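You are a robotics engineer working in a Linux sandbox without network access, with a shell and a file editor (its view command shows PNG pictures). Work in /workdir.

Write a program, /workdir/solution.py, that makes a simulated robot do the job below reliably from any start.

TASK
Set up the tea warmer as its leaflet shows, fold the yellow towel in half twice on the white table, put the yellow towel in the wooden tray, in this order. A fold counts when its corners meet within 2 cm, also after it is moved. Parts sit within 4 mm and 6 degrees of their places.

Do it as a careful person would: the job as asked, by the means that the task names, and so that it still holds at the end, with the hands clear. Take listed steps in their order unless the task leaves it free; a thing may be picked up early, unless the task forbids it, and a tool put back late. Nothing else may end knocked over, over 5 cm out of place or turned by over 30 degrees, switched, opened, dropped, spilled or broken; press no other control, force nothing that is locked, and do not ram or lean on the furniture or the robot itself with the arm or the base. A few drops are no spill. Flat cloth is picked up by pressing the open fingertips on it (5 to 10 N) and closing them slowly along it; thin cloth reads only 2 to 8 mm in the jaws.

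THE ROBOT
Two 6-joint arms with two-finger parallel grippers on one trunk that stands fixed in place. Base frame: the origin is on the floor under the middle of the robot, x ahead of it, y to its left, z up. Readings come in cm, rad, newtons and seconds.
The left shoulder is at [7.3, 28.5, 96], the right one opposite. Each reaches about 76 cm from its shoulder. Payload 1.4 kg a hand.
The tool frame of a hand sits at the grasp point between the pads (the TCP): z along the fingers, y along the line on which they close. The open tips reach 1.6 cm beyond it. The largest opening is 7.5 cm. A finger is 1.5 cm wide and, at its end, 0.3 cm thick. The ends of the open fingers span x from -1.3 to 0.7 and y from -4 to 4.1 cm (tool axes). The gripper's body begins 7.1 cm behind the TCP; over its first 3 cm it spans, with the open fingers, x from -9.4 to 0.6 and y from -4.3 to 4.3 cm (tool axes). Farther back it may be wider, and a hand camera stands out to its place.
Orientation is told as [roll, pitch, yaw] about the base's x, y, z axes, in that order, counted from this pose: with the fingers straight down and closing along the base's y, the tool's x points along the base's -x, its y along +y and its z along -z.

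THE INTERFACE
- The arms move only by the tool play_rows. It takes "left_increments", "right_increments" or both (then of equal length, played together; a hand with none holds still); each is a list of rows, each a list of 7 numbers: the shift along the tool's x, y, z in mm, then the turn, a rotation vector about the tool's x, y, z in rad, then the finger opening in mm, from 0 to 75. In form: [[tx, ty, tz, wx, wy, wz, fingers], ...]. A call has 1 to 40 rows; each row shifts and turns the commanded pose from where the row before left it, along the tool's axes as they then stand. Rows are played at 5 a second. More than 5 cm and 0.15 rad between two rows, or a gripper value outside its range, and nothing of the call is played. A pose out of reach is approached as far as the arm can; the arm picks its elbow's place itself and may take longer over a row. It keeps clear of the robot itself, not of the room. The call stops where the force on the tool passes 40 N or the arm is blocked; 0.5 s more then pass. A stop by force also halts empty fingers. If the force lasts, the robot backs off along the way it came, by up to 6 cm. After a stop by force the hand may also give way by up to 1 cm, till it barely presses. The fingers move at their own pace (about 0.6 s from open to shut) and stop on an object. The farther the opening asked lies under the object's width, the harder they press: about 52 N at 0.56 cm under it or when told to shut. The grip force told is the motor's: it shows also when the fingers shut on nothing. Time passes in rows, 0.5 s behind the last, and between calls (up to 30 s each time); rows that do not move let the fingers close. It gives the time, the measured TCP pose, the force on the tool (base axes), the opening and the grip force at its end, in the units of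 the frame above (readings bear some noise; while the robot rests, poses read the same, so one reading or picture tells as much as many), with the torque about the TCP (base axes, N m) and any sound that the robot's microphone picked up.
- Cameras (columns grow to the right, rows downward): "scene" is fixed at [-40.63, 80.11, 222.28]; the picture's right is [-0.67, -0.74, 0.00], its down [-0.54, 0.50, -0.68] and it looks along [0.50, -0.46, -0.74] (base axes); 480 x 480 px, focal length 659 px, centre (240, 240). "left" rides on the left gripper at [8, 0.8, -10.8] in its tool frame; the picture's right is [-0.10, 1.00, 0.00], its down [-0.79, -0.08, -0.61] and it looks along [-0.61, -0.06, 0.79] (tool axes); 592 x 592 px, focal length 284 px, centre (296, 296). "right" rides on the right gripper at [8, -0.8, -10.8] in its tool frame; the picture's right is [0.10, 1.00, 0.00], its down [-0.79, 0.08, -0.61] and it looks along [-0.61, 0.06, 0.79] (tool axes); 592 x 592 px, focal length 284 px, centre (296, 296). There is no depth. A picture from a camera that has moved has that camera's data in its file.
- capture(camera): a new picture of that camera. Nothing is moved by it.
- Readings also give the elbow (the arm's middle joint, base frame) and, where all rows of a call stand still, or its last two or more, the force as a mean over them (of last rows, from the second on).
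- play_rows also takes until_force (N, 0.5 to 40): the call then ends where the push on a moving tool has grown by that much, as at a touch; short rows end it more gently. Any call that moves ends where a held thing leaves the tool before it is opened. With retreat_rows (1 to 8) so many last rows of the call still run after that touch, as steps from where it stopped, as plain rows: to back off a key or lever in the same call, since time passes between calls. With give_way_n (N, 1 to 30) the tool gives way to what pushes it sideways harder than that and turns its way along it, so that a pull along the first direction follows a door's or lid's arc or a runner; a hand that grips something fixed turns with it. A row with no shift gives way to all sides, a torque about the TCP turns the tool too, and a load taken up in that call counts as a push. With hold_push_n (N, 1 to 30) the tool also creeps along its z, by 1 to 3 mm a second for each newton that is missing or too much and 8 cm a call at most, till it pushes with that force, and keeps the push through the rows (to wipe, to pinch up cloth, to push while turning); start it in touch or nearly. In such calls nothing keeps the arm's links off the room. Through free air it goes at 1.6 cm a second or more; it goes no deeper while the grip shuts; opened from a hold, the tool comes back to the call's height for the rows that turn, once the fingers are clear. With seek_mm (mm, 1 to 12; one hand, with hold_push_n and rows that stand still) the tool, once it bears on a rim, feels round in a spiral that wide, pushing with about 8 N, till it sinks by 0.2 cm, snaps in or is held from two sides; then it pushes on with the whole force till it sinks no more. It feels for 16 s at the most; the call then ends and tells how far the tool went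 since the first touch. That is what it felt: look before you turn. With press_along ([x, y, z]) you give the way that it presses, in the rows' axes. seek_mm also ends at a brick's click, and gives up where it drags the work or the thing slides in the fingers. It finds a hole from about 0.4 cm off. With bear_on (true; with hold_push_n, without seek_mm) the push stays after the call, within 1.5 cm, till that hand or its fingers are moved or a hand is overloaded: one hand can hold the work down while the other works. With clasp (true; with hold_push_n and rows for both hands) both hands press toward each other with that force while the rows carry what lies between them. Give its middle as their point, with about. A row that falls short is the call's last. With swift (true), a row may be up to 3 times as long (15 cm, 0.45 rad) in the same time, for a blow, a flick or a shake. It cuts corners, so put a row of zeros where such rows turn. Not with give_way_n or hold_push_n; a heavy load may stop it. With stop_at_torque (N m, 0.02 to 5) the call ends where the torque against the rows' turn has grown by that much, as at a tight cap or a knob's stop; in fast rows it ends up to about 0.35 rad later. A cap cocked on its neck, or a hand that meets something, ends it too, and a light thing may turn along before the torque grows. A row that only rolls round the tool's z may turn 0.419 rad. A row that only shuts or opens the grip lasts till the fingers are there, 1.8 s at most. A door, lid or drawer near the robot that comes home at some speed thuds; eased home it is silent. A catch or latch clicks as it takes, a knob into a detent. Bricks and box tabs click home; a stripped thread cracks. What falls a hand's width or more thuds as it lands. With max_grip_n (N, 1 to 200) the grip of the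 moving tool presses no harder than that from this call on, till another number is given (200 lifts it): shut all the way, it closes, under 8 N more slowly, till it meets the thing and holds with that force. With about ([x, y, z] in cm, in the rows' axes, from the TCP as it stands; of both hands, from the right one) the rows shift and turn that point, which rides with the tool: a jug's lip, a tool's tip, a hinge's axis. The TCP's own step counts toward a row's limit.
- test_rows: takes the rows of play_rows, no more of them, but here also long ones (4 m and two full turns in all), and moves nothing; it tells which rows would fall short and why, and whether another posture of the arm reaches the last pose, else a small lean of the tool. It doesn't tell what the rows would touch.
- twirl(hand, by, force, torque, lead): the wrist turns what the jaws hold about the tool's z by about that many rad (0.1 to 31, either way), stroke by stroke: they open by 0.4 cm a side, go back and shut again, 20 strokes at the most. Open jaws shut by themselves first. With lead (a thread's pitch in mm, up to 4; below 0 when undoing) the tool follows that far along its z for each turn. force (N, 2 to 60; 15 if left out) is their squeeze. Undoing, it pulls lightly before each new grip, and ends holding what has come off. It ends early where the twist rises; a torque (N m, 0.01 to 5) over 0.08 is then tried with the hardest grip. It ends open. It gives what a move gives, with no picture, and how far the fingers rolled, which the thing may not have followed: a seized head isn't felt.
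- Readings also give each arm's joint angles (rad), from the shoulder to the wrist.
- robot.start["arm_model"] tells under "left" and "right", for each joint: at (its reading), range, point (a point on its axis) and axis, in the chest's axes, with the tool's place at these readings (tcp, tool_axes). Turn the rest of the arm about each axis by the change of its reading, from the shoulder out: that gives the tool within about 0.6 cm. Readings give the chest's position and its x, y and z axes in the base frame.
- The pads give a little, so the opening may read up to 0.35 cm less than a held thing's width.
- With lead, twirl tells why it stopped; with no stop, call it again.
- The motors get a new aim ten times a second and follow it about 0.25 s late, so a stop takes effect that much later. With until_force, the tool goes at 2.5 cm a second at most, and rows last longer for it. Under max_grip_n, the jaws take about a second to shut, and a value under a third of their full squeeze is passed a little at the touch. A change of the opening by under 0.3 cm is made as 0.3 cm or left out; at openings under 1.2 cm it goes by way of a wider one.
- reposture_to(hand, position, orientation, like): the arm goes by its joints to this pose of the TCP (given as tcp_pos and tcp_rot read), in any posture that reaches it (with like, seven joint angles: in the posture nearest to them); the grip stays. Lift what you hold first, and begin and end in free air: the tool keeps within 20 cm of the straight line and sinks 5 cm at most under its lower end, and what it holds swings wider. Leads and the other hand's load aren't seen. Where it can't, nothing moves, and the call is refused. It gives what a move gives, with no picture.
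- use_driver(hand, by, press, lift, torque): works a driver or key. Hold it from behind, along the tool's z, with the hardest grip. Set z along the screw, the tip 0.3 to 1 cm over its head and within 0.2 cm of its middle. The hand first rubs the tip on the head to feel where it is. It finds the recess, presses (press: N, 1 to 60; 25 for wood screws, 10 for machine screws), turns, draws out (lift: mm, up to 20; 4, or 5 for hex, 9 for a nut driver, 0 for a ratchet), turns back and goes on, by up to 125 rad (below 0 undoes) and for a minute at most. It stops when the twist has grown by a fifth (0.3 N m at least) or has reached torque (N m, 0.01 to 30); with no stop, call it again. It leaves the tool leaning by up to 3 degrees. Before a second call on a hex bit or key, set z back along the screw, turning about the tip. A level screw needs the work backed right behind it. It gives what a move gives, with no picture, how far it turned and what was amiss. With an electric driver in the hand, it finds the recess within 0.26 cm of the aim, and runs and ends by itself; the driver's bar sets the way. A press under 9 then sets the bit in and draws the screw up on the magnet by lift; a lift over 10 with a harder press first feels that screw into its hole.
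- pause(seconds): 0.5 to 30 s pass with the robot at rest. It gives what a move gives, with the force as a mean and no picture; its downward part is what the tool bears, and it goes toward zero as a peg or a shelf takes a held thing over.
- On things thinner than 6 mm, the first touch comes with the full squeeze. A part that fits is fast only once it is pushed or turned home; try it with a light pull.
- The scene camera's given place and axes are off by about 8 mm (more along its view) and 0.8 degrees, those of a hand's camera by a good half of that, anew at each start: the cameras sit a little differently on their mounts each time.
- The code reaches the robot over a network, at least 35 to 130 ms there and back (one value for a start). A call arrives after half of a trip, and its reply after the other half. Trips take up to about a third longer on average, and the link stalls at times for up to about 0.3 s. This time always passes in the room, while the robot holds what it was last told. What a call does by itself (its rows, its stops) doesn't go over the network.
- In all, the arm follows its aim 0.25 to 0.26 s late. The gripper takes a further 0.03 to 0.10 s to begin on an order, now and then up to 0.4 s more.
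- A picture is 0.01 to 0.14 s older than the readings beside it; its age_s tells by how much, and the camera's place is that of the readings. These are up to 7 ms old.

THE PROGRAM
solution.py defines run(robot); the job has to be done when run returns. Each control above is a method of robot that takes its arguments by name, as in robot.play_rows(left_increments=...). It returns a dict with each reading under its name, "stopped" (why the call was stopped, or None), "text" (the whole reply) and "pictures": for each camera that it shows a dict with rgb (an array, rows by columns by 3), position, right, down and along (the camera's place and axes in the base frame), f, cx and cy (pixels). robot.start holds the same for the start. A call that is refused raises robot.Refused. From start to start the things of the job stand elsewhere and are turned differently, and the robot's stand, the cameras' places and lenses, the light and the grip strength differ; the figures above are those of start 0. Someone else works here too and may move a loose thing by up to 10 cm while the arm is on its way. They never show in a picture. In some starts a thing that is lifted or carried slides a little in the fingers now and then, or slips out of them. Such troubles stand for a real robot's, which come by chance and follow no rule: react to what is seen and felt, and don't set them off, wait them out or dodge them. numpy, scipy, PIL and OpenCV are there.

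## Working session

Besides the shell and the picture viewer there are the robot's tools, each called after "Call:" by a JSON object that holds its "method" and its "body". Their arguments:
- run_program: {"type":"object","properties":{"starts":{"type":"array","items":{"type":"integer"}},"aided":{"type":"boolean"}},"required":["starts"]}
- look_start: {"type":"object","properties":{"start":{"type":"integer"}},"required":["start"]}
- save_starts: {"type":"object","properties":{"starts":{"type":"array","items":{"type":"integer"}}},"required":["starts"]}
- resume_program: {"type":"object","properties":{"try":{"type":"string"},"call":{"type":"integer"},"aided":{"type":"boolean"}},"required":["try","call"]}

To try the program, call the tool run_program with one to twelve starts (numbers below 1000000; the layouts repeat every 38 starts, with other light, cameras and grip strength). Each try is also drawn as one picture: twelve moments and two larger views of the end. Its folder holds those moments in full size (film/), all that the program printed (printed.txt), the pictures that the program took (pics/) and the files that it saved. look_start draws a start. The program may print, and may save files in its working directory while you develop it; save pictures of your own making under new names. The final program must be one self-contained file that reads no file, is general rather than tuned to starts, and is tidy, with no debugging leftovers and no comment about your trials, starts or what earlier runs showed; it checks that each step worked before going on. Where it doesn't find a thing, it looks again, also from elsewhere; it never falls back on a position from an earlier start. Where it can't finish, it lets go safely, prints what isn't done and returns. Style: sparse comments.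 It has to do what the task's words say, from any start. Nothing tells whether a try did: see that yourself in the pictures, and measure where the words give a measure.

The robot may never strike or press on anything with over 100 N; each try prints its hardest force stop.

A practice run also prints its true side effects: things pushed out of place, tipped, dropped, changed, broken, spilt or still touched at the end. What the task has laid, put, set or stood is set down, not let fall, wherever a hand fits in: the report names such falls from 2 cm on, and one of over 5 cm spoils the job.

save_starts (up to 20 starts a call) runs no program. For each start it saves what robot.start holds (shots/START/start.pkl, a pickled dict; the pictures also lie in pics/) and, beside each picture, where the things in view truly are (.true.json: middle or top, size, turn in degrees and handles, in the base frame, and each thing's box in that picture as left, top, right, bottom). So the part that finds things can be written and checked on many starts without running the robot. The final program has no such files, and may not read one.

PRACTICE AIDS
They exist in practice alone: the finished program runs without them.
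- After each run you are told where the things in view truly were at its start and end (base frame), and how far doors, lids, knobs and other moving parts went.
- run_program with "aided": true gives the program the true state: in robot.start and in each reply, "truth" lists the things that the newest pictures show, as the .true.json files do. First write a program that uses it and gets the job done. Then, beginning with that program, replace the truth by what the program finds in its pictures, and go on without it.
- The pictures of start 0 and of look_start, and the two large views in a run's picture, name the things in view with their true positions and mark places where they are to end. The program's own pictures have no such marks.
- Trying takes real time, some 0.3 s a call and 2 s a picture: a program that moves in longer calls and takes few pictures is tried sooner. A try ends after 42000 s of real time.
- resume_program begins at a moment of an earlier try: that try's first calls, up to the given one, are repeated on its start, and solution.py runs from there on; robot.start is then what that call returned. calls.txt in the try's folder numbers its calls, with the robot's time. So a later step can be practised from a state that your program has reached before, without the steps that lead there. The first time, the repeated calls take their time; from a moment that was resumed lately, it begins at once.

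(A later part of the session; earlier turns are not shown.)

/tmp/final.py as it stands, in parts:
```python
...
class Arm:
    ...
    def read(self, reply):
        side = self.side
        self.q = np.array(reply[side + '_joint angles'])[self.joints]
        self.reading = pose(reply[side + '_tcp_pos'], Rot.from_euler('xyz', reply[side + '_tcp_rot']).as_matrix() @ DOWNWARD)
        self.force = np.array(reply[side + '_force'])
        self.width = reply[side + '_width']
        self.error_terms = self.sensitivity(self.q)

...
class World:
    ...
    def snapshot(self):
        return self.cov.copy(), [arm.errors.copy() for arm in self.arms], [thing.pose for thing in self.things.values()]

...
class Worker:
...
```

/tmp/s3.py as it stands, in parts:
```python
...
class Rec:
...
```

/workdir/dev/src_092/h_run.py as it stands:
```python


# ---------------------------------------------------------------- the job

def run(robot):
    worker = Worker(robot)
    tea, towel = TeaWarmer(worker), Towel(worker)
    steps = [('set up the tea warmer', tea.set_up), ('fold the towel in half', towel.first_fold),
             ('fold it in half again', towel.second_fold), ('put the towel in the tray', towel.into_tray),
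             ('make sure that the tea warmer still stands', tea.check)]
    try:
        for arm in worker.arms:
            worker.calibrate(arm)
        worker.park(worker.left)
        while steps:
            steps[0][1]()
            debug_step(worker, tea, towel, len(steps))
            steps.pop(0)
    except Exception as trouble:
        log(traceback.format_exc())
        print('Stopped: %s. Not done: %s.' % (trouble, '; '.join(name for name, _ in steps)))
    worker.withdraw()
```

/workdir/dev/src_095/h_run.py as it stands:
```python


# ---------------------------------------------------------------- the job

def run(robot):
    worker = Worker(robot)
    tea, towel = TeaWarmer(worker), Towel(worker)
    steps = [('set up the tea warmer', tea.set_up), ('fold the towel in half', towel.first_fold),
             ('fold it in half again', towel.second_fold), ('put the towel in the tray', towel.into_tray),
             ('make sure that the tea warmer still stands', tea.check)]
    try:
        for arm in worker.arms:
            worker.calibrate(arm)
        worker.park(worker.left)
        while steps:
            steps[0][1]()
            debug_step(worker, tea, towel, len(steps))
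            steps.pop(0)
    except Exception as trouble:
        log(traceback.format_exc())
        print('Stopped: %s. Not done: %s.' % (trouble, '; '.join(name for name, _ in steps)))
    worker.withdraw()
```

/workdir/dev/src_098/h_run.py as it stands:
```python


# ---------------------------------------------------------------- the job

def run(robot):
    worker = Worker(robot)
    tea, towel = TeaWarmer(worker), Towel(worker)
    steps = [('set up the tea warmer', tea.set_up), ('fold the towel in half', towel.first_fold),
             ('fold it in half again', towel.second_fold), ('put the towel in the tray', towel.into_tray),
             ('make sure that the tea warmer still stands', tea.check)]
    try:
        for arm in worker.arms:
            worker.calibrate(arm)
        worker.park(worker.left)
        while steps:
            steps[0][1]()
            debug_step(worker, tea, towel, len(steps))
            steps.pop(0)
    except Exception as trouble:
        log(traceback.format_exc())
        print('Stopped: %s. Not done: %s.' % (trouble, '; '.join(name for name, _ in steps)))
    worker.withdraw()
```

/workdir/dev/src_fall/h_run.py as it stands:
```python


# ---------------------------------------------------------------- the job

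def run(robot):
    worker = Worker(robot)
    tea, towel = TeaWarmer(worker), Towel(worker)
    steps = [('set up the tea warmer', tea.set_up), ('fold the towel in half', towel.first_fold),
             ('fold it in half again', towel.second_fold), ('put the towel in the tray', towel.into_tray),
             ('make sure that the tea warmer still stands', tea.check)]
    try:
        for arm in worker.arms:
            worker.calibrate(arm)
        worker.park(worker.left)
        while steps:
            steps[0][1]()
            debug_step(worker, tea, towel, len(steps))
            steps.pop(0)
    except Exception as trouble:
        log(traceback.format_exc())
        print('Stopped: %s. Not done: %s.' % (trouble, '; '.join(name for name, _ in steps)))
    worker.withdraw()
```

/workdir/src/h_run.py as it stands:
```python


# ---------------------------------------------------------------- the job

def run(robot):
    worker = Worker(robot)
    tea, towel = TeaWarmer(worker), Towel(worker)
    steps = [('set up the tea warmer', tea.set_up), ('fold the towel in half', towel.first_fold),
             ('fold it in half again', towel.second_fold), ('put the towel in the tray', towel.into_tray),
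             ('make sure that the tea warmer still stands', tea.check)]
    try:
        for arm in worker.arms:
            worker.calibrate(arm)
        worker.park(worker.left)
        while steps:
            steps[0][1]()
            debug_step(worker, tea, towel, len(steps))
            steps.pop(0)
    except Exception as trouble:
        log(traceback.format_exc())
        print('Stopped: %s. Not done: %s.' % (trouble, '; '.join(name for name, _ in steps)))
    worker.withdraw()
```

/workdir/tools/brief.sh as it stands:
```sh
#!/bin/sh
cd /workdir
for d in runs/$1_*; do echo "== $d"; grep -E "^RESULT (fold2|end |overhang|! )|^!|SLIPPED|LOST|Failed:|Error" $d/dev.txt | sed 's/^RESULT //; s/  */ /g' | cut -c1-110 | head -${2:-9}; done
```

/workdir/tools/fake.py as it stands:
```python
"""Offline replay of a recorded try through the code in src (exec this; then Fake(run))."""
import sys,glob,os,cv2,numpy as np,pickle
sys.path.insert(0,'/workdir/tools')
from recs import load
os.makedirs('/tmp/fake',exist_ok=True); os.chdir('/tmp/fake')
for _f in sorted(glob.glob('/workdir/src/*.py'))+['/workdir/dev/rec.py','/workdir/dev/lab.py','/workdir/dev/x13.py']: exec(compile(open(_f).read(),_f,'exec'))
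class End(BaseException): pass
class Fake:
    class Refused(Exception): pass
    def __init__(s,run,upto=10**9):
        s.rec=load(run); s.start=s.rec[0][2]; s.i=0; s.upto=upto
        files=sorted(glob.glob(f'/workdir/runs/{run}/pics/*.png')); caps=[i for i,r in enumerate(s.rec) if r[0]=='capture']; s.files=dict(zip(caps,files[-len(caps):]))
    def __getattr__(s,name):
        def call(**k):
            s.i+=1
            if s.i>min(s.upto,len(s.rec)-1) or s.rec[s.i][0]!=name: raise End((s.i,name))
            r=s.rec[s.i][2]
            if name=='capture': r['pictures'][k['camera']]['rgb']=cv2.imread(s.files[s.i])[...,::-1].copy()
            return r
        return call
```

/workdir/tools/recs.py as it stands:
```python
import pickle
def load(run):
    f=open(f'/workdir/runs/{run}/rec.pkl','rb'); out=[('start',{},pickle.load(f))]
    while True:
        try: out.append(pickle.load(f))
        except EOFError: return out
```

Call:
{"method": "run_program", "body": {"starts": [102,105,108,111,114,117,120,123,126,129,132,135], "aided": true}}

```text
start 102: the program ran to its end; ended at 583 s after 437 calls; force stops 0; side effects: none; picture: runs/102_start102/film.png
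truly, at the start (base frame, cm): green tea warmer middle [56.6, -32.8, 76.5], turned -90.0 degrees; tealight middle [44.8, -34.7, 74.8], turned 80.0 degrees; cross grate middle [37.5, -50.4, 74.6], turned -46.0 degrees; green teapot middle [53.9, -57.0, 78.4], turned 180.0 degrees; ginger piece middle [43.0, -27.4, 74.8], turned 122.0 degrees; steel infuser middle [58.2, -44.5, 77.0], turned -84.0 degrees; blooming tea ball middle [36.4, -35.4, 76.0], turned -115.0 degrees; green teapot lid middle [37.9, -66.0, 75.9], turned -155.0 degrees; yellow towel middle [51.5, -7.1, 74.1], its own corners [[35.4, 11.2, 74.2], [36.6, -25.0, 74.3], [66.7, -24.9, 74.1], [65.5, 11.4, 74.1]], 100% lying open; white table top [56.5, -18.0, 74.0], turned -90.0 degrees; towel tray top [54.1, 23.6, 74.5], turned 0.0 degrees; little dish middle [36.4, -35.4, 74.6], turned -115.0 degrees; wooden tray middle [54.1, 23.6, 75.2], turned 0.0 degrees
truly, at the end (base frame, cm): green tea warmer middle [56.6, -32.8, 76.5], turned -90.0 degrees; tealight middle [56.5, -32.7, 75.4], turned 80.0 degrees; cross grate middle [56.5, -32.7, 78.8], turned -90.0 degrees; green teapot middle [56.7, -32.7, 83.8], turned 179.0 degrees; green teapot lid middle [56.6, -32.8, 89.6], turned -135.0 degrees; yellow towel middle [53.5, 23.6, 75.0], its own corners [[44.8, 16.4, 75.4], [46.2, 15.8, 74.6], [45.2, 16.0, 74.8], [45.1, 15.9, 75.1]], 28% lying open; white table top [56.5, -18.0, 74.0], turned -90.0 degrees; towel tray top [54.1, 23.6, 74.5], turned 0.0 degrees; little dish middle [36.4, -35.4, 74.6], turned -115.0 degrees; wooden tray middle [54.1, 23.6, 75.2], turned 0.0 degrees

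start 105: the program ran to its end; ended at 559 s after 420 calls; force stops 0; side effects: none; picture: runs/102_start105/film.png
truly, at the start (base frame, cm): green tea warmer middle [54.0, -29.5, 76.5], turned -45.0 degrees; tealight middle [42.4, -33.3, 74.8], turned -89.0 degrees; cross grate middle [37.3, -46.4, 74.6], turned -50.0 degrees; green teapot middle [53.1, -51.0, 78.4], turned -179.0 degrees; ginger piece middle [35.5, -33.1, 74.8], turned -79.0 degrees; steel infuser middle [53.0, -40.5, 77.0], turned -90.0 degrees; blooming tea ball middle [39.5, -25.6, 76.0], turned -80.0 degrees; green teapot lid middle [44.0, -62.5, 75.9], turned 76.0 degrees; yellow towel middle [51.5, -2.1, 74.1], its own corners [[35.4, 16.2, 74.2], [36.6, -20.0, 74.3], [66.7, -19.9, 74.1], [65.5, 16.4, 74.1]], 100% lying open; white table top [56.5, -13.0, 74.0], turned -90.0 degrees; towel tray top [50.3, 27.9, 74.5], turned 3.0 degrees; little dish middle [39.5, -25.6, 74.6], turned -80.0 degrees; wooden tray middle [50.3, 27.9, 75.2], turned 3.0 degrees; gingerbread roof middle [31.5, -85.5, 75.2], turned 0.0 degrees; lower tree half middle [45.5, -81.1, 78.7], turned -90.0 degrees; gingerbread fence middle [40.5, -85.5, 76.9], turned -90.0 degrees
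truly, at the end (base frame, cm): green tea warmer middle [54.0, -29.5, 76.5], turned -45.0 degrees; tealight middle [54.1, -29.6, 75.4], turned -88.0 degrees; cross grate middle [54.0, -29.6, 78.8], turned -45.0 degrees; green teapot middle [54.1, -29.5, 83.8], turned -135.0 degrees; green teapot lid middle [54.0, -29.5, 89.6], turned 97.0 degrees; yellow towel middle [48.8, 28.0, 75.0], its own corners [[40.8, 19.8, 75.3], [41.2, 20.2, 74.6], [40.5, 20.5, 74.8], [40.9, 20.7, 75.0]], 26% lying open; white table top [56.5, -13.0, 74.0], turned -90.0 degrees; towel tray top [50.3, 27.8, 74.5], turned 3.0 degrees; little dish middle [39.5, -25.6, 74.6], turned -80.0 degrees; wooden tray middle [50.3, 27.8, 75.2], turned 3.0 degrees

start 108: the program ran to its end; ended at 541 s after 406 calls; force stops 0; side effects: none; picture: runs/102_start108/film.png
truly, at the start (base frame, cm): green tea warmer middle [59.0, -29.5, 76.5], turned -45.0 degrees; tealight middle [46.8, -34.4, 74.8], turned -60.0 degrees; cross grate middle [44.0, -43.0, 74.6], turned -45.0 degrees; green teapot middle [57.7, -51.6, 78.4], turned -180.0 degrees; ginger piece middle [38.2, -16.1, 74.8], turned 153.0 degrees; steel infuser middle [58.0, -40.5, 77.0], turned -90.0 degrees; blooming tea ball middle [42.1, -25.3, 76.0], turned -87.0 degrees; green teapot lid middle [41.2, -58.3, 75.9], turned -90.0 degrees; yellow towel middle [56.5, -2.1, 74.1], its own corners [[40.4, 16.2, 74.2], [41.6, -20.0, 74.3], [71.7, -19.9, 74.1], [70.5, 16.4, 74.1]], 100% lying open; white table top [61.5, -13.0, 74.0], turned -90.0 degrees; towel tray top [54.9, 27.6, 74.5], turned 2.0 degrees; little dish middle [42.1, -25.3, 74.6], turned -87.0 degrees; wooden tray middle [54.9, 27.6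, 75.2], turned 2.0 degrees
truly, at the end (base frame, cm): green tea warmer middle [59.0, -29.5, 76.5], turned -45.0 degrees; tealight middle [59.1, -29.5, 75.4], turned -41.0 degrees; cross grate middle [58.9, -29.4, 78.8], turned -45.0 degrees; green teapot middle [59.0, -29.5, 83.8], turned -134.0 degrees; green teapot lid middle [59.1, -29.5, 89.6], turned -71.0 degrees; yellow towel middle [54.2, 27.0, 75.0], its own corners [[46.4, 18.2, 75.2], [46.6, 19.4, 74.6], [46.0, 19.4, 74.7], [46.1, 19.2, 74.9]], 27% lying open; towel tray top [54.9, 27.4, 74.5], turned 3.0 degrees; little dish middle [42.1, -25.3, 74.6], turned -87.0 degrees; wooden tray middle [54.9, 27.4, 75.2], turned 3.0 degrees

start 111: the program ran to its end; ended at 585 s after 446 calls; force stops 0; side effects: none; picture: runs/102_start111/film.png
truly, at the start (base frame, cm): green tea warmer middle [54.0, -24.5, 76.5], turned -45.0 degrees; tealight middle [41.3, -26.9, 74.8], turned -91.0 degrees; cross grate middle [38.3, -36.2, 74.6], turned -37.0 degrees; green teapot middle [53.9, -47.0, 78.4], turned 180.0 degrees; ginger piece middle [35.2, -51.6, 74.8], turned -122.0 degrees; steel infuser middle [55.6, -36.3, 77.0], turned -86.0 degrees; blooming tea ball middle [37.4, -18.9, 76.0], turned -83.0 degrees; green teapot lid middle [50.5, -58.1, 75.9], turned 168.0 degrees; yellow towel middle [51.5, 2.9, 74.1], its own corners [[35.4, 21.2, 74.2], [36.6, -15.0, 74.3], [66.7, -14.9, 74.1], [65.5, 21.4, 74.1]], 100% lying open; white table top [56.5, -8.0, 74.0], turned -90.0 degrees; towel tray top [51.5, 33.5, 74.5], turned 0.0 degrees; little dish middle [37.4, -18.9, 74.6], turned -83.0 degrees; teapot leaflet middle [73.9, -38.0, 85.4], turned -90.0 degrees
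truly, at the end (base frame, cm): green tea warmer middle [54.0, -24.5, 76.5], turned -45.0 degrees; tealight middle [53.9, -24.4, 75.4], turned -62.0 degrees; cross grate middle [54.0, -24.6, 78.8], turned -45.0 degrees; green teapot middle [55.0, -24.4, 83.8], turned -136.0 degrees; green teapot lid middle [54.9, -24.4, 89.6], turned 179.0 degrees; yellow towel middle [51.4, 33.8, 75.0], its own corners [[43.3, 25.5, 75.2], [44.5, 25.5, 74.6], [43.4, 26.0, 74.8], [43.4, 26.4, 75.0]], 26% lying open; white table top [56.5, -8.0, 74.0], turned -90.0 degrees; towel tray top [51.5, 33.4, 74.5], turned 0.0 degrees; little dish middle [37.4, -18.9, 74.6], turned -83.0 degrees; wooden tray middle [51.5, 33.4, 75.2], turned 0.0 degrees
Stopped: the teapot has shifted. Not done: make sure that the tea warmer still stands.

start 114: the program ran to its end; ended at 553 s after 405 calls; force stops 0; side effects: none; picture: runs/102_start114/film.png
truly, at the start (base frame, cm): green tea warmer middle [54.0, -29.5, 76.5], turned -45.0 degrees; tealight middle [42.5, -33.0, 74.8], turned -90.0 degrees; cross grate middle [36.8, -40.8, 74.6], turned -44.0 degrees; green teapot middle [51.0, -53.8, 78.4], turned 178.0 degrees; ginger piece middle [42.6, -41.6, 74.8], turned -91.0 degrees; steel infuser middle [55.2, -42.9, 77.0], turned -95.0 degrees; blooming tea ball middle [38.7, -25.1, 76.0], turned -98.0 degrees; green teapot lid middle [35.3, -60.5, 75.9], turned 89.0 degrees; yellow towel middle [51.5, -2.1, 74.1], its own corners [[35.4, 16.2, 74.2], [36.6, -20.0, 74.3], [66.7, -19.9, 74.1], [65.5, 16.4, 74.1]], 100% lying open; white table top [56.5, -13.0, 74.0], turned -90.0 degrees; towel tray top [52.2, 27.4, 74.5], turned 0.0 degrees; little dish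 middle [38.7, -25.1, 74.6], turned -98.0 degrees; wooden tray middle [52.2, 27.4, 75.2], turned 0.0 degrees; gingerbread roof middle [31.5, -85.5, 75.2], turned 0.0 degrees; lower tree half middle [45.5, -81.1, 78.7], turned -90.0 degrees; gingerbread fence middle [40.5, -85.5, 76.9], turned -90.0 degrees
truly, at the end (base frame, cm): green tea warmer middle [54.0, -29.5, 76.5], turned -45.0 degrees; tealight middle [54.0, -29.6, 75.4], turned -111.0 degrees; cross grate middle [53.9, -29.5, 78.8], turned -45.0 degrees; green teapot middle [53.8, -29.6, 83.8], turned -135.0 degrees; green teapot lid middle [54.1, -29.5, 89.6], turned 110.0 degrees; yellow towel middle [51.3, 27.9, 75.0], its own corners [[42.2, 20.7, 75.3], [43.6, 20.4, 74.6], [42.8, 20.6, 74.8], [42.8, 21.2, 75.0]], 26% lying open; white table top [56.5, -13.0, 74.0], turned -90.0 degrees; towel tray top [52.2, 27.3, 74.5], turned 0.0 degrees; little dish middle [38.7, -25.1, 74.6], turned -98.0 degrees; wooden tray middle [52.2, 27.3, 75.2], turned 0.0 degrees

start 117: the program ran to its end; ended at 519 s after 391 calls; force stops 0; side effects: none; picture: runs/102_start117/film.png
truly, at the start (base frame, cm): green tea warmer middle [54.0, -14.5, 76.5], turned -45.0 degrees; tealight middle [42.5, -18.0, 74.8], turned -90.0 degrees; cross grate middle [37.4, -28.3, 74.6], turned -44.0 degrees; green teapot middle [51.9, -40.8, 78.4], turned -180.0 degrees; ginger piece middle [34.5, -17.2, 74.8], turned -96.0 degrees; steel infuser middle [58.7, -29.3, 77.0], turned -81.0 degrees; blooming tea ball middle [37.7, -10.7, 76.0], turned -82.0 degrees; green teapot lid middle [36.0, -44.1, 75.9], turned -56.0 degrees; yellow towel middle [51.5, 12.9, 74.1], its own corners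 [[35.4, 31.2, 74.2], [36.6, -5.0, 74.3], [66.7, -4.9, 74.1], [65.5, 31.4, 74.1]], 100% lying open; white table top [56.5, 2.0, 74.0], turned -90.0 degrees; towel tray top [53.4, 43.7, 74.5], turned -1.0 degrees; lower tree half middle [45.5, -66.1, 78.7], turned -90.0 degrees; gingerbread roof middle [31.5, -70.5, 75.2], turned 0.0 degrees; little dish middle [37.7, -10.7, 74.6], turned -82.0 degrees; gingerbread fence middle [40.5, -70.5, 76.9], turned -90.0 degrees; gingerbread wall middle [50.5, -70.5, 78.4], turned -90.0 degrees
truly, at the end (base frame, cm): green tea warmer middle [54.0, -14.5, 76.5], turned -45.0 degrees; tealight middle [53.9, -14.5, 75.4], turned -90.0 degrees; cross grate middle [53.9, -14.5, 78.8], turned -45.0 degrees; green teapot middle [54.1, -14.4, 83.8], turned -135.0 degrees; green teapot lid middle [54.1, -14.5, 89.6], turned -36.0 degrees; yellow towel middle [54.5, 43.9, 75.0], its own corners [[47.5, 34.4, 75.3], [47.3, 36.4, 74.6], [46.5, 36.4, 74.7], [48.1, 34.6, 75.0]], 28% lying open; white table top [56.5, 2.0, 74.0], turned -90.0 degrees; towel tray top [53.4, 43.5, 74.5], turned 0.0 degrees; wooden tray middle [53.4, 43.5, 75.2], turned 0.0 degrees; lower tree half middle [45.5, -66.1, 78.7], turned -90.0 degrees; little dish middle [37.7, -10.7, 74.6], turned -82.0 degrees; gingerbread roof middle [31.5, -70.5, 75.2], turned 0.0 degrees; gingerbread fence middle [40.5, -70.5, 76.9], turned -90.0 degrees; gingerbread wall middle [50.5, -70.5, 78.4], turned -90.0 degrees; biscuit rack middle [48.0, -70.5, 74.8], turned -90.0 degrees; pointed tree half middle [45.5, -74.9, 79.0], turned -90.0 degrees

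start 120: the program ran to its end; ended at 538 s after 392 calls; force stops 0; side effects: none; picture: runs/102_start120/film.png
truly, at the start (base frame, cm): green tea warmer middle [49.0, -29.5, 76.5], turned -45.0 degrees; tealight middle [36.2, -63.8, 74.8], turned 31.0 degrees; cross grate middle [34.0, -43.0, 74.6], turned -45.0 degrees; green teapot middle [48.0, -51.3, 78.4], turned -180.0 degrees; ginger piece middle [30.5, -33.8, 74.8], turned -55.0 degrees; steel infuser middle [48.0, -40.5, 77.0], turned -90.0 degrees; blooming tea ball middle [32.3, -24.4, 76.0], turned -113.0 degrees; green teapot lid middle [32.8, -55.5, 75.9], turned -96.0 degrees; yellow towel middle [46.5, -2.1, 74.1], its own corners [[30.4, 16.2, 74.2], [31.6, -20.0, 74.3], [61.7, -19.9, 74.1], [60.5, 16.4, 74.1]], 100% lying open; white table top [51.5, -13.0, 74.0], turned -90.0 degrees; towel tray top [41.7, 28.1, 74.5], turned 3.0 degrees; little dish middle [32.3, -24.4, 74.6], turned -113.0 degrees; lower tree half middle [40.5, -81.1, 78.7], turned -90.0 degrees; wooden tray middle [41.7, 28.1, 75.2], turned 3.0 degrees; gingerbread roof middle [26.5, -85.5, 75.2], turned 0.0 degrees; gingerbread fence middle [35.5, -85.5, 76.9], turned -90.0 degrees
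truly, at the end (base frame, cm): green tea warmer middle [49.0, -29.5, 76.5], turned -45.0 degrees; tealight middle [48.9, -29.5, 75.4], turned 51.0 degrees; cross grate middle [49.0, -29.5, 78.8], turned -45.0 degrees; green teapot middle [49.0, -29.5, 83.8], turned -134.0 degrees; green teapot lid middle [49.1, -29.4, 89.6], turned -76.0 degrees; yellow towel middle [41.4, 28.2, 75.0], its own corners [[33.5, 20.5, 75.3], [34.9, 19.7, 74.6], [33.4, 19.9, 74.7], [33.9, 19.7, 75.0]], 28% lying open; white table top [51.5, -13.0, 74.0], turned -90.0 degrees; towel tray top [41.7, 27.8, 74.5], turned 3.0 degrees; little dish middle [32.3, -24.4, 74.6], turned -113.0 degrees; wooden tray middle [41.7, 27.8, 75.2], turned 3.0 degrees; teapot leaflet middle [68.9, -43.0, 85.4], turned -90.0 degrees

start 123: the program ran to its end; ended at 184 s after 123 calls; force stops 0; side effects: none; picture: runs/102_start123/film.png
truly, at the start (base frame, cm): green tea warmer middle [49.0, -29.5, 76.5], turned -45.0 degrees; tealight middle [36.0, -32.2, 74.8], turned -97.0 degrees; cross grate middle [34.1, -46.3, 74.6], turned -30.0 degrees; green teapot middle [46.8, -52.1, 78.4], turned -175.0 degrees; ginger piece middle [30.3, -34.1, 74.8], turned -99.0 degrees; steel infuser middle [48.4, -40.7, 77.0], turned -88.0 degrees; blooming tea ball middle [33.8, -24.3, 76.0], turned -101.0 degrees; green teapot lid middle [34.3, -64.6, 75.9], turned -113.0 degrees; yellow towel middle [46.5, -2.1, 74.1], its own corners [[30.4, 16.2, 74.2], [31.6, -20.0, 74.3], [61.7, -19.9, 74.1], [60.5, 16.4, 74.1]], 100% lying open; white table top [51.5, -13.0, 74.0], turned -90.0 degrees; towel tray top [47.6, 27.6, 74.5], turned 0.0 degrees; little dish middle [33.8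, -24.3, 74.6], turned -101.0 degrees; wooden tray middle [47.6, 27.6, 75.2], turned 0.0 degrees; teapot leaflet middle [68.9, -43.0, 85.4], turned -90.0 degrees
truly, at the end (base frame, cm): green tea warmer middle [49.0, -29.5, 76.5], turned -45.0 degrees; tealight middle [49.0, -29.5, 75.4], turned -97.0 degrees; cross grate middle [48.9, -29.5, 78.8], turned -45.0 degrees; green teapot middle [47.9, -38.6, 84.4], turned -154.0 degrees; ginger piece middle [30.3, -34.1, 74.8], turned -99.0 degrees; steel infuser middle [48.8, -40.0, 77.0], turned -87.0 degrees; blooming tea ball middle [33.8, -24.3, 76.0], turned -101.0 degrees; green teapot lid middle [34.3, -64.6, 75.9], turned -113.0 degrees; yellow towel middle [46.5, -2.1, 74.1], its own corners [[30.4, 16.2, 74.2], [31.6, -20.0, 74.3], [61.7, -19.9, 74.1], [60.5, 16.4, 74.1]], 100% lying open; white table top [51.5, -13.0, 74.0], turned -90.0 degrees; towel tray top [47.6, 27.6, 74.5], turned 0.0 degrees; little dish middle [33.8, -24.3, 74.6], turned -101.0 degrees; wooden tray middle [47.6, 27.6, 75.2], turned 0.0 degrees; teapot leaflet middle [68.9, -43.0, 85.4], turned -90.0 degrees
Stopped: cannot find the teapot. Not done: set up the tea warmer; fold the towel in half; fold it in half again; put the towel in the tray; make sure that the tea warmer still stands.

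start 126: the program ran to its end; ended at 551 s after 413 calls; force stops 0; side effects: none; picture: runs/102_start126/film.png
truly, at the start (base frame, cm): green tea warmer middle [44.0, -24.5, 76.5], turned -45.0 degrees; tealight middle [32.3, -27.3, 74.8], turned -89.0 degrees; cross grate middle [28.0, -36.6, 74.6], turned -45.0 degrees; green teapot middle [41.5, -46.5, 78.4], turned 179.0 degrees; ginger piece middle [23.8, -34.6, 74.8], turned -93.0 degrees; steel infuser middle [43.0, -35.5, 77.0], turned -90.0 degrees; blooming tea ball middle [27.8, -19.6, 76.0], turned -93.0 degrees; green teapot lid middle [25.7, -55.0, 75.9], turned -112.0 degrees; yellow towel middle [41.5, 2.9, 74.1], its own corners [[25.4, 21.2, 74.2], [26.6, -15.0, 74.3], [56.7, -14.9, 74.1], [55.5, 21.4, 74.1]], 100% lying open; white table top [46.5, -8.0, 74.0], turned -90.0 degrees; towel tray top [44.8, 32.6, 74.5], turned 0.0 degrees; little dish middle [27.8, -19.6, 74.6], turned -93.0 degrees; wooden tray middle [44.8, 32.6, 75.2], turned 0.0 degrees
truly, at the end (base frame, cm): green tea warmer middle [44.0, -24.5, 76.5], turned -45.0 degrees; tealight middle [44.2, -24.4, 75.6], turned -88.0 degrees; cross grate middle [43.9, -24.5, 78.8], turned -45.0 degrees; green teapot middle [44.1, -24.5, 83.8], turned -135.0 degrees; yellow towel middle [44.4, 33.0, 75.0], its own corners [[35.4, 26.1, 75.3], [37.1, 24.9, 74.6], [36.3, 25.0, 74.8], [36.1, 25.9, 75.0]], 27% lying open; white table top [46.5, -8.0, 74.0], turned -90.0 degrees; towel tray top [44.8, 32.5, 74.5], turned 0.0 degrees; wooden tray middle [44.8, 32.5, 75.2], turned 0.0 degrees; little dish middle [27.8, -19.6, 74.6], turned -93.0 degrees; teapot leaflet middle [63.9, -38.0, 85.4],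 turned -90.0 degrees; lower tree half middle [35.5, -76.1, 78.7], turned -90.0 degrees

start 129: the program ran to its end; ended at 470 s after 364 calls; force stops 0; side effects: none; picture: runs/102_start129/film.png
truly, at the start (base frame, cm): green tea warmer middle [49.0, -19.5, 76.5], turned -45.0 degrees; tealight middle [35.9, -26.2, 74.8], turned -98.0 degrees; cross grate middle [33.7, -31.7, 74.6], turned -54.0 degrees; green teapot middle [48.0, -44.7, 78.4], turned 178.0 degrees; ginger piece middle [55.6, -35.0, 74.8], turned -117.0 degrees; steel infuser middle [48.7, -31.8, 77.0], turned -93.0 degrees; blooming tea ball middle [31.9, -14.3, 76.0], turned -79.0 degrees; green teapot lid middle [31.0, -49.7, 75.9], turned -86.0 degrees; yellow towel middle [46.5, 7.9, 74.1], its own corners [[30.4, 26.2, 74.2], [31.6, -10.0, 74.3], [61.7, -9.9, 74.1], [60.5, 26.4, 74.1]], 100% lying open; towel tray top [45.9, 38.3, 74.5], turned -2.0 degrees; little dish middle [31.9, -14.3, 74.6], turned -79.0 degrees; wooden tray middle [45.9, 38.3, 75.2], turned -2.0 degrees; teapot leaflet middle [68.0, -30.7, 85.4], turned -90.0 degrees
truly, at the end (base frame, cm): green tea warmer middle [49.0, -19.5, 76.5], turned -45.0 degrees; tealight middle [49.0, -19.6, 75.4], turned -28.0 degrees; cross grate middle [48.9, -19.5, 78.8], turned -45.0 degrees; green teapot middle [48.8, -19.5, 83.8], turned -134.0 degrees; steel infuser middle [49.1, -19.4, 85.4], turned -93.0 degrees; green teapot lid middle [49.1, -19.3, 89.6], turned -55.0 degrees; yellow towel middle [39.5, 4.8, 74.5], its own corners [[52.4, 0.8, 74.4], [44.1, -3.7, 74.1], [43.9, -4.5, 74.2], [51.9, 0.6, 74.1]], 32% lying open; white table top [51.5, -3.0, 74.0], turned -90.0 degrees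; towel tray top [45.9, 38.0, 74.5], turned -1.0 degrees; wooden tray middle [45.9, 38.0, 75.2], turned -1.0 degrees; little dish middle [31.9, -14.3, 74.6], turned -79.0 degrees; lower tree half middle [40.5, -71.1, 78.7], turned -90.0 degrees; gingerbread fence middle [35.5, -75.5, 76.9], turned -90.0 degrees; gingerbread roof middle [26.5, -75.5, 75.2], turned 0.0 degrees; teapot leaflet middle [68.0, -30.7, 85.4], turned -90.0 degrees; gingerbread wall middle [45.5, -75.5, 78.4], turned -90.0 degrees
Stopped: the second fold came out askew. Not done: fold it in half again; put the towel in the tray; make sure that the tea warmer still stands.

start 132: the program ran to its end; ended at 560 s after 383 calls; force stops 0; side effects: none; picture: runs/102_start132/film.png
truly, at the start (base frame, cm): green tea warmer middle [54.0, -29.5, 76.5], turned -45.0 degrees; tealight middle [38.1, -34.3, 74.8], turned -101.0 degrees; cross grate middle [38.2, -42.5, 74.6], turned -43.0 degrees; green teapot middle [53.9, -52.0, 78.4], turned 180.0 degrees; ginger piece middle [39.4, -62.1, 74.8], turned -1.0 degrees; steel infuser middle [52.6, -41.0, 77.0], turned -89.0 degrees; blooming tea ball middle [37.0, -25.7, 76.0], turned -99.0 degrees; green teapot lid middle [48.6, -63.3, 75.9], turned 177.0 degrees; yellow towel middle [51.5, -2.1, 74.1], its own corners [[35.4, 16.2, 74.2], [36.6, -20.0, 74.3], [66.7, -19.9, 74.1], [65.5, 16.4, 74.1]], 100% lying open; white table top [56.5, -13.0, 74.0], turned -90.0 degrees; towel tray top [53.9, 28.2, 74.5], turned 1.0 degrees; little dish middle [37.0, -25.7, 74.6], turned -99.0 degrees; gingerbread roof middle [31.5, -85.5, 75.2], turned 0.0 degrees; lower tree half middle [45.5, -81.1, 78.7], turned -90.0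 degrees; wooden tray middle [53.9, 28.2, 75.2], turned 1.0 degrees; gingerbread fence middle [40.5, -85.5, 76.9], turned -90.0 degrees
truly, at the end (base frame, cm): green tea warmer middle [54.0, -29.5, 76.5], turned -45.0 degrees; tealight middle [54.0, -29.5, 75.4], turned -101.0 degrees; cross grate middle [54.0, -29.5, 78.8], turned -45.0 degrees; green teapot middle [53.9, -29.5, 83.8], turned -135.0 degrees; steel infuser middle [54.0, -29.5, 85.4], turned -160.0 degrees; green teapot lid middle [54.1, -29.4, 89.6], turned -163.0 degrees; yellow towel middle [52.8, 28.2, 74.9], its own corners [[44.2, 20.3, 75.2], [44.6, 20.9, 74.6], [43.9, 21.4, 74.8], [43.9, 21.7, 75.0]], 28% lying open; white table top [56.5, -13.0, 74.0], turned -90.0 degrees; towel tray top [53.7, 28.1, 74.5], turned 1.0 degrees; little dish middle [37.0, -25.7, 74.6], turned -99.0 degrees; wooden tray middle [53.7, 28.1, 75.2], turned 1.0 degrees

start 135: the program ran to its end; ended at 300 s after 242 calls; force stops 0; side effects: none; picture: runs/102_start135/film.png
truly, at the start (base frame, cm): green tea warmer middle [44.0, -34.5, 76.5], turned -45.0 degrees; tealight middle [30.9, -38.8, 74.8], turned -85.0 degrees; cross grate middle [28.5, -45.0, 74.6], turned -45.0 degrees; green teapot middle [43.1, -58.6, 78.4], turned 177.0 degrees; ginger piece middle [23.2, -43.4, 74.8], turned -89.0 degrees; steel infuser middle [43.0, -45.5, 77.0], turned -90.0 degrees; blooming tea ball middle [26.4, -30.9, 76.0], turned -97.0 degrees; green teapot lid middle [22.2, -63.9, 75.9], turned -162.0 degrees; yellow towel middle [41.5, -7.1, 74.1], its own corners [[25.4, 11.2, 74.2], [26.6, -25.0, 74.3], [56.7, -24.9, 74.1], [55.5, 11.4, 74.1]], 100% lying open; white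 table top [46.5, -18.0, 74.0], turned -90.0 degrees; towel tray top [40.1, 22.3, 74.5], turned -1.0 degrees; little dish middle [26.4, -30.9, 74.6], turned -97.0 degrees; wooden tray middle [40.1, 22.3, 75.2], turned -1.0 degrees; teapot leaflet middle [63.9, -48.0, 85.4], turned -90.0 degrees
truly, at the end (base frame, cm): green tea warmer middle [44.0, -34.5, 76.5], turned -45.0 degrees; tealight middle [44.0, -34.5, 75.4], turned -37.0 degrees; cross grate middle [44.0, -34.5, 78.8], turned -45.0 degrees; green teapot middle [43.9, -34.6, 83.8], turned -135.0 degrees; green teapot lid middle [44.1, -34.4, 89.6], turned -132.0 degrees; yellow towel middle [41.5, -7.1, 74.1], its own corners [[25.4, 11.2, 74.2], [26.6, -25.0, 74.3], [56.7, -24.9, 74.1], [55.5, 11.4, 74.1]], 100% lying open; white table top [46.5, -18.0, 74.0], turned -90.0 degrees; towel tray top [40.1, 22.3, 74.5], turned -1.0 degrees; little dish middle [26.4, -30.9, 74.6], turned -97.0 degrees; wooden tray middle [40.1, 22.3, 75.2], turned -1.0 degrees; teapot leaflet middle [63.9, -48.0, 85.4], turned -90.0 degrees
Stopped: cannot find the tray. Not done: fold the towel in half; fold it in half again; put the towel in the tray; make sure that the tea warmer still stands.
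```

```bash
cd /workdir; tools/brief.sh 102; python tools/seats.py 102; grep -h "RESULT dragged" runs/102_*/dev.txt | tr '\n' ' '
```

```text
== runs/102_start102
overhang 4.14 [-0.55 -0.1 ] 0.71 back 6.8
fold2 # 384 0-3 [-0.4 -0.2 0.4] 1-2 [0.1 1. ] flap [ 0.05 -0.6 ] max 1.5 top 2.9
end # 429 0-3 [-0.3 0.5 0.3] 1-2 [ 1. -0.2] flap [-0.75 0.25] max 1.7 top 3.5
== runs/102_start105
 LOST lid [ 43.93 -62.66] [ 43.93 -62.66]
overhang 4.17 [ 0.1 -0.15] 0.81 back 7.2
fold2 # 366 0-3 [ 0.2 -0.5 0.2] 1-2 [-0.1 0.7] flap [0.35 0. ] max 1.0 top 3.1
end # 412 0-3 [-0.1 -0.9 0.3] 1-2 [ 0.7 -0.3] flap [-0. -0.1] max 1.0 top 3.6
== runs/102_start108
overhang 4.14 [-0.05 -0.1 ] 0.34 back 6.8
fold2 # 342 0-3 [-0.1 -0.5 0.4] 1-2 [-0.3 0.5] flap [ 0.5 -0.3] max 1.3 top 3.4
end # 398 0-3 [ 0.3 -1. 0.3] 1-2 [0.6 0. ] flap [-0.05 -0.7 ] max 1.4 top 3.0
== runs/102_start111
 LOST warmer [ 53.88 -24.14] None
! warmer moved
 LOST warmer [ 53.91 -24.16] None
! warmer moved
 LOST lid [ 51.21 -57.87] [ 58.61 -54.07]
overhang 4.07 [-0.05 -0.05] 0.77 back 7.0
fold2 # 391 0-3 [-0.1 -0.4 0.3] 1-2 [0.2 0.7] flap [-0.05 -0.45] max 1.2 top 2.8
end # 437 0-3 [-0.1 -0.9 0.2] 1-2 [ 1.1 -0.5] flap [-0.6 0.2] max 1.5 top 4.1
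! unseen teapot
== runs/102_start114
 SLIPPED lid [-18.9 -31.1 -11.78 0. 0.41]
overhang 3.99 [0.25 0.1 ] 0.84 back 7.0
fold2 # 351 0-3 [-0.2 -0.9 0.3] 1-2 [-0.1 0.8] flap [-0.35 -0.75] max 1.8 top 2.9
end # 397 0-3 [-0.6 -0.5 0.3] 1-2 [ 0.8 -0.2] flap [-0.7 0.45] max 1.6 top 3.4
== runs/102_start117
overhang 2.9 [-0.45 1.15] 0.87 back 6.9
fold2 # 338 0-3 [-0.1 -0.7 0.3] 1-2 [-0.2 0.7] flap [2.05 0.7 ] max 2.5 top 3.0
end # 383 0-3 [-0.6 -0.2 0.3] 1-2 [0.8 0. ] flap [ 0.9 -1.9] max 2.4 top 3.0
== runs/102_start120
overhang 4.51 [ 0.05 -0.45] 0.8 back 7.0
fold2 # 340 0-3 [-0.9 -0.3 0.3] 1-2 [0.1 1.2] flap [ 0.2 -0.25] max 1.3 top 2.0
end # 384 0-3 [-0.4 0.8 0.3] 1-2 [ 1.5 -0.2] flap [-0.45 0.3 ] max 1.8 top 2.9
== runs/102_start123
 SLIPPED teapot [ 1.11 -4.71 5.28 -6.84 4.1 ]
 LOST infuser [ 48.23 -40.66] [ 48.23 -40.66]
 LOST infuser [ 48.25 -40.64] [ 48.25 -40.64]
 LOST infuser [ 48.25 -40.64] [ 48.25 -40.64]
 LOST infuser [ 48.26 -40.63] [ 48.26 -40.63]
 LOST infuser [ 48.26 -40.62] [ 48.26 -40.62]
 LOST infuser [ 48.27 -40.62] [ 48.27 -40.62]
 LOST infuser [ 48.28 -40.62] [ 48.28 -40.62]
 LOST infuser [ 48.28 -40.61] [ 48.28 -40.61]
== runs/102_start126
overhang 4.17 [ 0.2 -0.15] 0.88 back 6.5
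fold2 # 363 0-3 [-0.2 -0.3 0.3] 1-2 [0.1 0.7] flap [-0.25 -0.4 ] max 1.2 top 2.6
end # 405 0-3 [-0.7 0.2 0.3] 1-2 [ 0.8 -0.1] flap [-0.95 1.05] max 2.2 top 3.0
== runs/102_start129
overhang 2.3 [-0.1 1.75] 0.35 back 7.4
<run_path>.Failed: the second fold came out askew
== runs/102_start132
overhang 3.79 [0.45 0.25] 0.9 back 6.8
fold2 # 320 0-3 [0.2 0. 0.3] 1-2 [0.3 0.7] flap [ 0.75 -0.45] max 1.3 top 2.9
end # 375 0-3 [ 0.3 -1.4 0.2] 1-2 [ 0.7 -0.5] flap [-0.2 -0.15] max 1.4 top 3.9
== runs/102_start135
<run_path>.Failed: cannot find the tray
102_start102 pot  0.30  0.10 |inf hov  0.08  0.02 dn  0.16 -0.15  0.84 pl  0.09 -0.01 T  0.10  0.00 T2  0.10  0.00 |lid dn -0.04  0.04 pl  0.05  0.09 T  0.00  0.00
102_start105 pot  0.20  0.10 |inf hov -0.63  0.07 dn  0.15 -0.01  0.67 pl  0.07  0.07 T  0.10  0.10 T2  0.10  0.10 |lid dn -0.10 -0.04 pl -0.11 -0.04 T  0.00  0.00
102_start108 pot  0.10  0.10 |inf hov  0.11  0.01 dn  0.08  0.00  0.75 pl  0.20 -0.00 T  0.20  0.00 T2  0.10 -0.10 |lid dn -0.03  0.03 pl  0.09  0.02 T  0.10  0.00
102_start111 pot  1.10  0.20 |inf hov  0.08  0.09 dn  0.10  0.03  0.90 pl -0.08  0.29 T  0.00  0.30 T2  1.00  0.20 |lid dn -0.05 -0.09 pl -0.11 -0.08 T  0.90  0.10
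102_start114 pot -0.10  0.00 |inf hov  0.03 -0.09 dn  0.10 -0.10  0.76 pl -0.09  0.01 T -0.10  0.00 T2 -0.10  0.00 |lid dn  0.12  0.05 pl  0.06  0.00 T  0.10  0.00
102_start117 pot  0.20  0.20 |inf hov  0.04  0.08 dn  0.08  0.10  0.96 pl  0.04  0.07 T  0.20  0.10 T2  0.10  0.10 |lid dn -0.02 -0.10 pl  0.02 -0.04 T  0.10  0.00
102_start120 pot  0.10  0.10 |inf hov  0.08  0.09 dn  0.13 -0.01  0.84 pl  0.04 -0.09 T  0.00 -0.10 T2  0.00  0.10 |lid dn  0.18  0.02 pl  0.15  0.05 T  0.10  0.10
102_start126 pot  0.20  0.10 |inf hov  0.05  0.08 dn -0.08 -0.02  0.77 pl -0.16  0.01 T  0.00  0.10 T2 -0.10  0.00 |lid dn -0.06 -0.04 pl -0.15 -0.09 T -0.20 -0.10
102_start129 pot -0.10  0.10 |inf hov  0.00 -0.03 dn  0.14  0.01  0.88 pl  0.15  0.01 T  0.10  0.10 T2  0.10  0.10 |lid dn -0.09  0.03 pl -0.06  0.01 T  0.10  0.20
102_start132 pot  0.00  0.10 |inf hov  0.08  0.07 dn  0.13 -0.18  0.68 pl  0.04  0.00 T  0.00  0.00 T2  0.00  0.00 |lid dn  0.09  0.00 pl  0.08  0.05 T  0.10  0.10
102_start135 pot  0.00  0.00 |inf hov  0.06  0.08 dn  0.05 -0.02  0.87 pl -0.22  0.06 T  0.00  0.10 T2  0.10  0.00 |lid dn -0.05 -0.05 pl -0.10 -0.05 T  0.10  0.10
mean        pot  0.18  0.10 |inf hov -0.00  0.04 dn  0.09 -0.03  0.81 pl  0.01  0.04 T  0.05  0.06 T2  0.13  0.05 |lid dn -0.00 -0.01 pl -0.01 -0.01 T  0.13  0.05
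RESULT dragged 0.05 0.98 RESULT dragged 0.1 0.99 RESULT dragged 0.0 0.86 RESULT dragged 0.4 0.98 RESULT dragged -0.0 0.99 RESULT dragged 0.1 0.86 RESULT dragged -0.05 0.98 RESULT dragged -0.0 0.98 RESULT dragged 2.22 0.63 RESULT dragged 0.05 0.98 
```

```bash
cd /workdir; grep -n "STATE" runs/102_start135/dev.txt; sed -n '/STATE state0/,$p' runs/102_start135/dev.txt | cut -c1-150 | head -60; cat tools/pm.py | head -30; ls runs/102_start135/pics | tail -12
```

```text
447:STATE state0.pkl call 224
STATE state0.pkl call 224
  #225 t267 l n17 [ 35.41 -17.07 104.06] [ -0. -40. -60.] F [0.0, 1.1, -1.2] w 7.5 0.1    2.3s
   travel left [ 35.36 -17.3  104.43] -60 height 104.4 miss [-0.05 -0.23  0.37]
  #226 capture {'camera': 'left'} 0.6s
     met grate:0.07/15 teapo:0.13/77 lid:0.36/28 teali:0.00/5 lost ['warmer']
  #227 t270 l n10 [ 34.   -23.4   99.75] [-15. -44. -27.] F [-2.2, 3.5, -1.6] w 7.5 0.0    1.7s
   travel left [ 34.55 -23.7   98.21] -45 height 103.5 miss [-0.08  0.16 -0.81]
  #228 capture {'camera': 'left'} 0.6s
     doubt {'warmer': np.float64(0.09), 'grate': np.float64(0.17), 'teapot': np.float64(0.29), 'lid': np.float64(0.1), 'tealight': np.float64(0.0)}
     met teali:0.75/8 lost ['warmer', 'grate', 'teapot', 'lid']
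  #229 t276 l n24 [ 42.02  27.92 101.16] [ -5. -19.  14.] F [-0.6, -0.7, 0.1] w 7.5 0.2    3.4s
   travel left [ 42.  28. 101.] 0 height 101.0 miss [0.22 0.11 0.02]
  #230 capture {'camera': 'left'} 0.6s
     met   
  #231 t280 l n9 [43.92 16.23 98.31] [ -9. -25. -11.] F [1.0, 0.6, 1.1] w 0.0 38.0    1.8s
   travel left [44. 16. 98.] -25 height 101.0 miss [-0.16 -0.15  0.01]
  #232 capture {'camera': 'left'} 0.6s
     doubt {'warmer': np.float64(0.16), 'teapot': np.float64(0.12), 'lid': np.float64(0.0)}
     met grate:0.00/11 lid:0.12/16 lost ['warmer', 'teapot']
  #233 t282 l n8 [37.43  1.98 98.42] [ -5. -15. -16.] F [-0.1, -0.7, -1.0] w 0.0 38.3    1.5s
   travel left [38.  2. 98.] -30 height 98.2 miss [ 0.17  0.07 -0.15]
  #234 capture {'camera': 'left'} 0.5s
     doubt {'warmer': np.float64(0.18), 'grate': np.float64(0.0), 'teapot': np.float64(0.01), 'lid': np.float64(0.15)}
     met  lost ['warmer', 'grate', 'teapot', 'lid']
  #235 t287 l n17 [38.66 34.31 96.22] [ -4. -15.  39.] F [-0.5, -1.0, 0.3] w 0.0 38.1    2.5s
   travel left [38. 34. 96.] 25 height 98.2 miss [ 0.04 -0.05 -0.12]
  #236 capture {'camera': 'left'} 0.5s
     met   
  #237 t290 l n9 [48.38 40.02 98.18] [ -9. -30.  25.] F [-0.4, 0.5, 0.0] w 0.0 37.9    1.6s
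   travel left [48. 40. 98.] 10 height 98.0 miss [0.05 0.11 0.18]
  #238 capture {'camera': 'left'} 0.5s
     met   
  #239 t294 l n15 [ 30.16  20.3  100.05] [-2.  2. 13.] F [0.1, 0.1, -0.6] w 0.0 38.1    2.3s
   travel left [ 30.  20. 100.] 0 height 100.0 miss [-0.03 -0.3  -0.02]
  #240 capture {'camera': 'left'} 0.6s
     met  lost ['warmer']
Traceback (most recent call last):
  File "solution.py", line 2138, in run
    steps[0][1]()
    ~~~~~~~~~~~^^
  File "solution.py", line 1875, in first_fold
    self.lift_by_middle()
    ~~~~~~~~~~~~~~~~~~~^^
  File "solution.py", line 1857, in lift_by_middle
    self.find()
    ~~~~~~~~~^^
  File "solution.py", line 1599, in find
    raise Failed('cannot find the ' + ('tray' if self.tray.pose is None else 'towel'))
<run_path>.Failed: cannot find the tray

  #241 t298 l n12 [27.04 39.85 99.  ] [ -3. -10.  14.] F [0.1, -0.7, 0.8] w 0.0 38.4    2.1s
   travel left [27. 40. 99.] 0 height 100.0 miss [0.28 0.25 0.01]
  #242 t300 r n5 [ 27.14 -39.09  98.71] [ 2. -4.  2.] F [0.2, -0.2, 0.9] w 2.88 0.0    1.0s
   travel right [ 27. -40.  99.] 0 height 99.0 miss [-0.05  0.07  0.04]
"""pm.py cols w crop(x0,y0,x1,y1|full) run:call,call ... -> view/m.png (pictures by call number)"""
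import sys,glob,cv2,numpy as np,pickle
sys.path.insert(0,'/workdir/tools')
from recs import load
cols,w=int(sys.argv[1]),int(sys.argv[2]); crop=None if sys.argv[3]=='full' else list(map(int,sys.argv[3].split(',')))
ims=[]; cv2.imwrite('/workdir/view/m.png',np.zeros((8,8,3),np.uint8))
for a in sys.argv[4:]:
    run,sel=a.split(':'); run=glob.glob(f'/workdir/runs/{run}*')[0] if '_' not in run else '/workdir/runs/'+run
    L=[l.split() for l in open(run+'/dev.txt') if l.startswith('  #') and ' capture ' in l]
    files=sorted(glob.glob(run+'/pics/*.png'))[-len(L):]; by={int(l[0][1:]):f for l,f in zip(L,files)}; ks=sorted(by)
    for s in sel.split(','):
        if s[0]=='p': fs=[(s,glob.glob(f'{run}/plan_{int(s[1:]):03d}.jpg')[0])]
        elif '-' in s[1:]: lo,hi=s.rstrip('lrs').split('-'); fs=[(k,by[k]) for k in ks if int(lo)<=k<=int(hi) and (s[-1].isdigit() or by[k].split('_')[-1][0]==s[-1])]
        else: k=ks[int(s)] if s[0]=='-' else min(ks,key=lambda k:abs(k-int(s)+.1)); fs=[(k,by[k])]
        for k,f in fs:
            im=cv2.imread(f); h=w if not crop else w*(crop[3]-crop[1])//(crop[2]-crop[0])
            if crop and s[0]!='p' and 'scene' not in f: im=im[crop[1]:crop[3],crop[0]:crop[2]]
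            if 'scene' in f: im=im[100:480,0:380]
            sc=min(w/im.shape[1],h/im.shape[0]); im=cv2.resize(im,None,fx=sc,fy=sc,interpolation=cv2.INTER_AREA if sc<1 else cv2.INTER_CUBIC)
            o=np.zeros((h,w,3),np.uint8); o[:im.shape[0],:im.shape[1]]=im[:h,:w]
            cv2.putText(o,f'{run.split("/")[-1].replace("_start","/")} #{k}{f.split("_")[-1][0] if s[0]!="p" else ""}',(3,13),0,.45,(0,0,255),1,16); ims.append(o)
ims+=[ims[0]*0]*(-len(ims)%cols)
cv2.imwrite('/workdir/view/m.png',np.vstack([np.hstack(ims[i:i+cols]) for i in range(0,len(ims),cols)]))
262_left.json
262_left.png
265_left.json
265_left.png
267_left.json
267_left.png
269_left.json
269_left.png
271_left.json
271_left.png
274_left.json
274_left.png
```

```bash
cd /workdir; grep "mount" runs/102_start135/dev.txt; python tools/pm.py 3 400 0,0,592,400 102_start135:226,228,230,232,236,240
```

```text
   mount left [  8.5    0.68 -10.91] 0.9807692307692307
   mount right [  8.22  -0.77 -11.41] 0.8846153846153846
```

View /workdir/view/m.png

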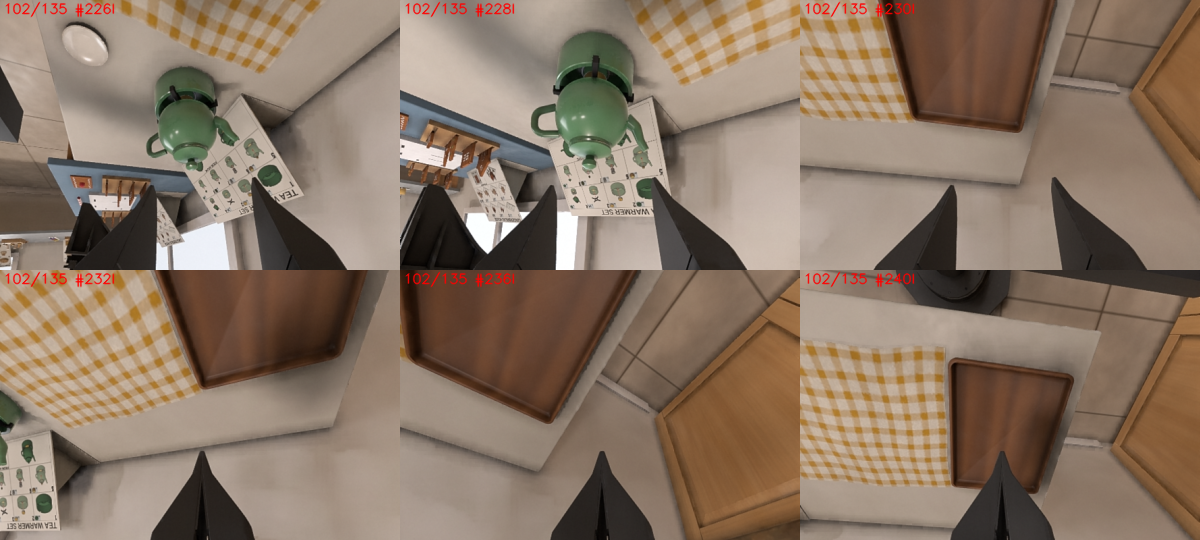

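```bash
cd /workdir; cat > /tmp/t135.py <<'EOF'
exec(open('/workdir/tools/fake.py').read()); exec(open('/workdir/src/h_run.py').read())
import pickle
shots=[]
_look=Worker.look
def look(self,arm,*w):
    if arm.side=='left':
        before=self.world.snapshot(); d=dict(arm.__dict__)
    v=_look(self,arm,*w)
    if arm.side=='left': shots.append((self.robot.n,v.rgb,v.f,v.centre,v.white,before,d,{t.name:(t.fixed,t.covered) for t in self.things.values()}))
    return v
Worker.look=look
F=Fake(sys.argv[1],int(sys.argv[2]))
try: run(Rec(F))
except End as e: print('end',e)
pickle.dump((F.start,shots),open('/workdir/dev/left_%s.pkl'%sys.argv[1],'wb'))
print([s[0] for s in shots])
EOF
time python /tmp/t135.py 102_start135 241 | tail -2; python - <<'EOF'
import cv2,numpy as np
cv2.imwrite('/workdir/view/m.png',np.hstack([cv2.imread(f'/workdir/runs/102_start135/ov_{k}.jpg') for k in (226,228)]))
EOF
```

```text
end (242, 'play_rows')
[226, 228, 230, 232, 234, 236, 238, 240]
real	0m41.683s
user	1m1.349s
sys	0m0.886s
```

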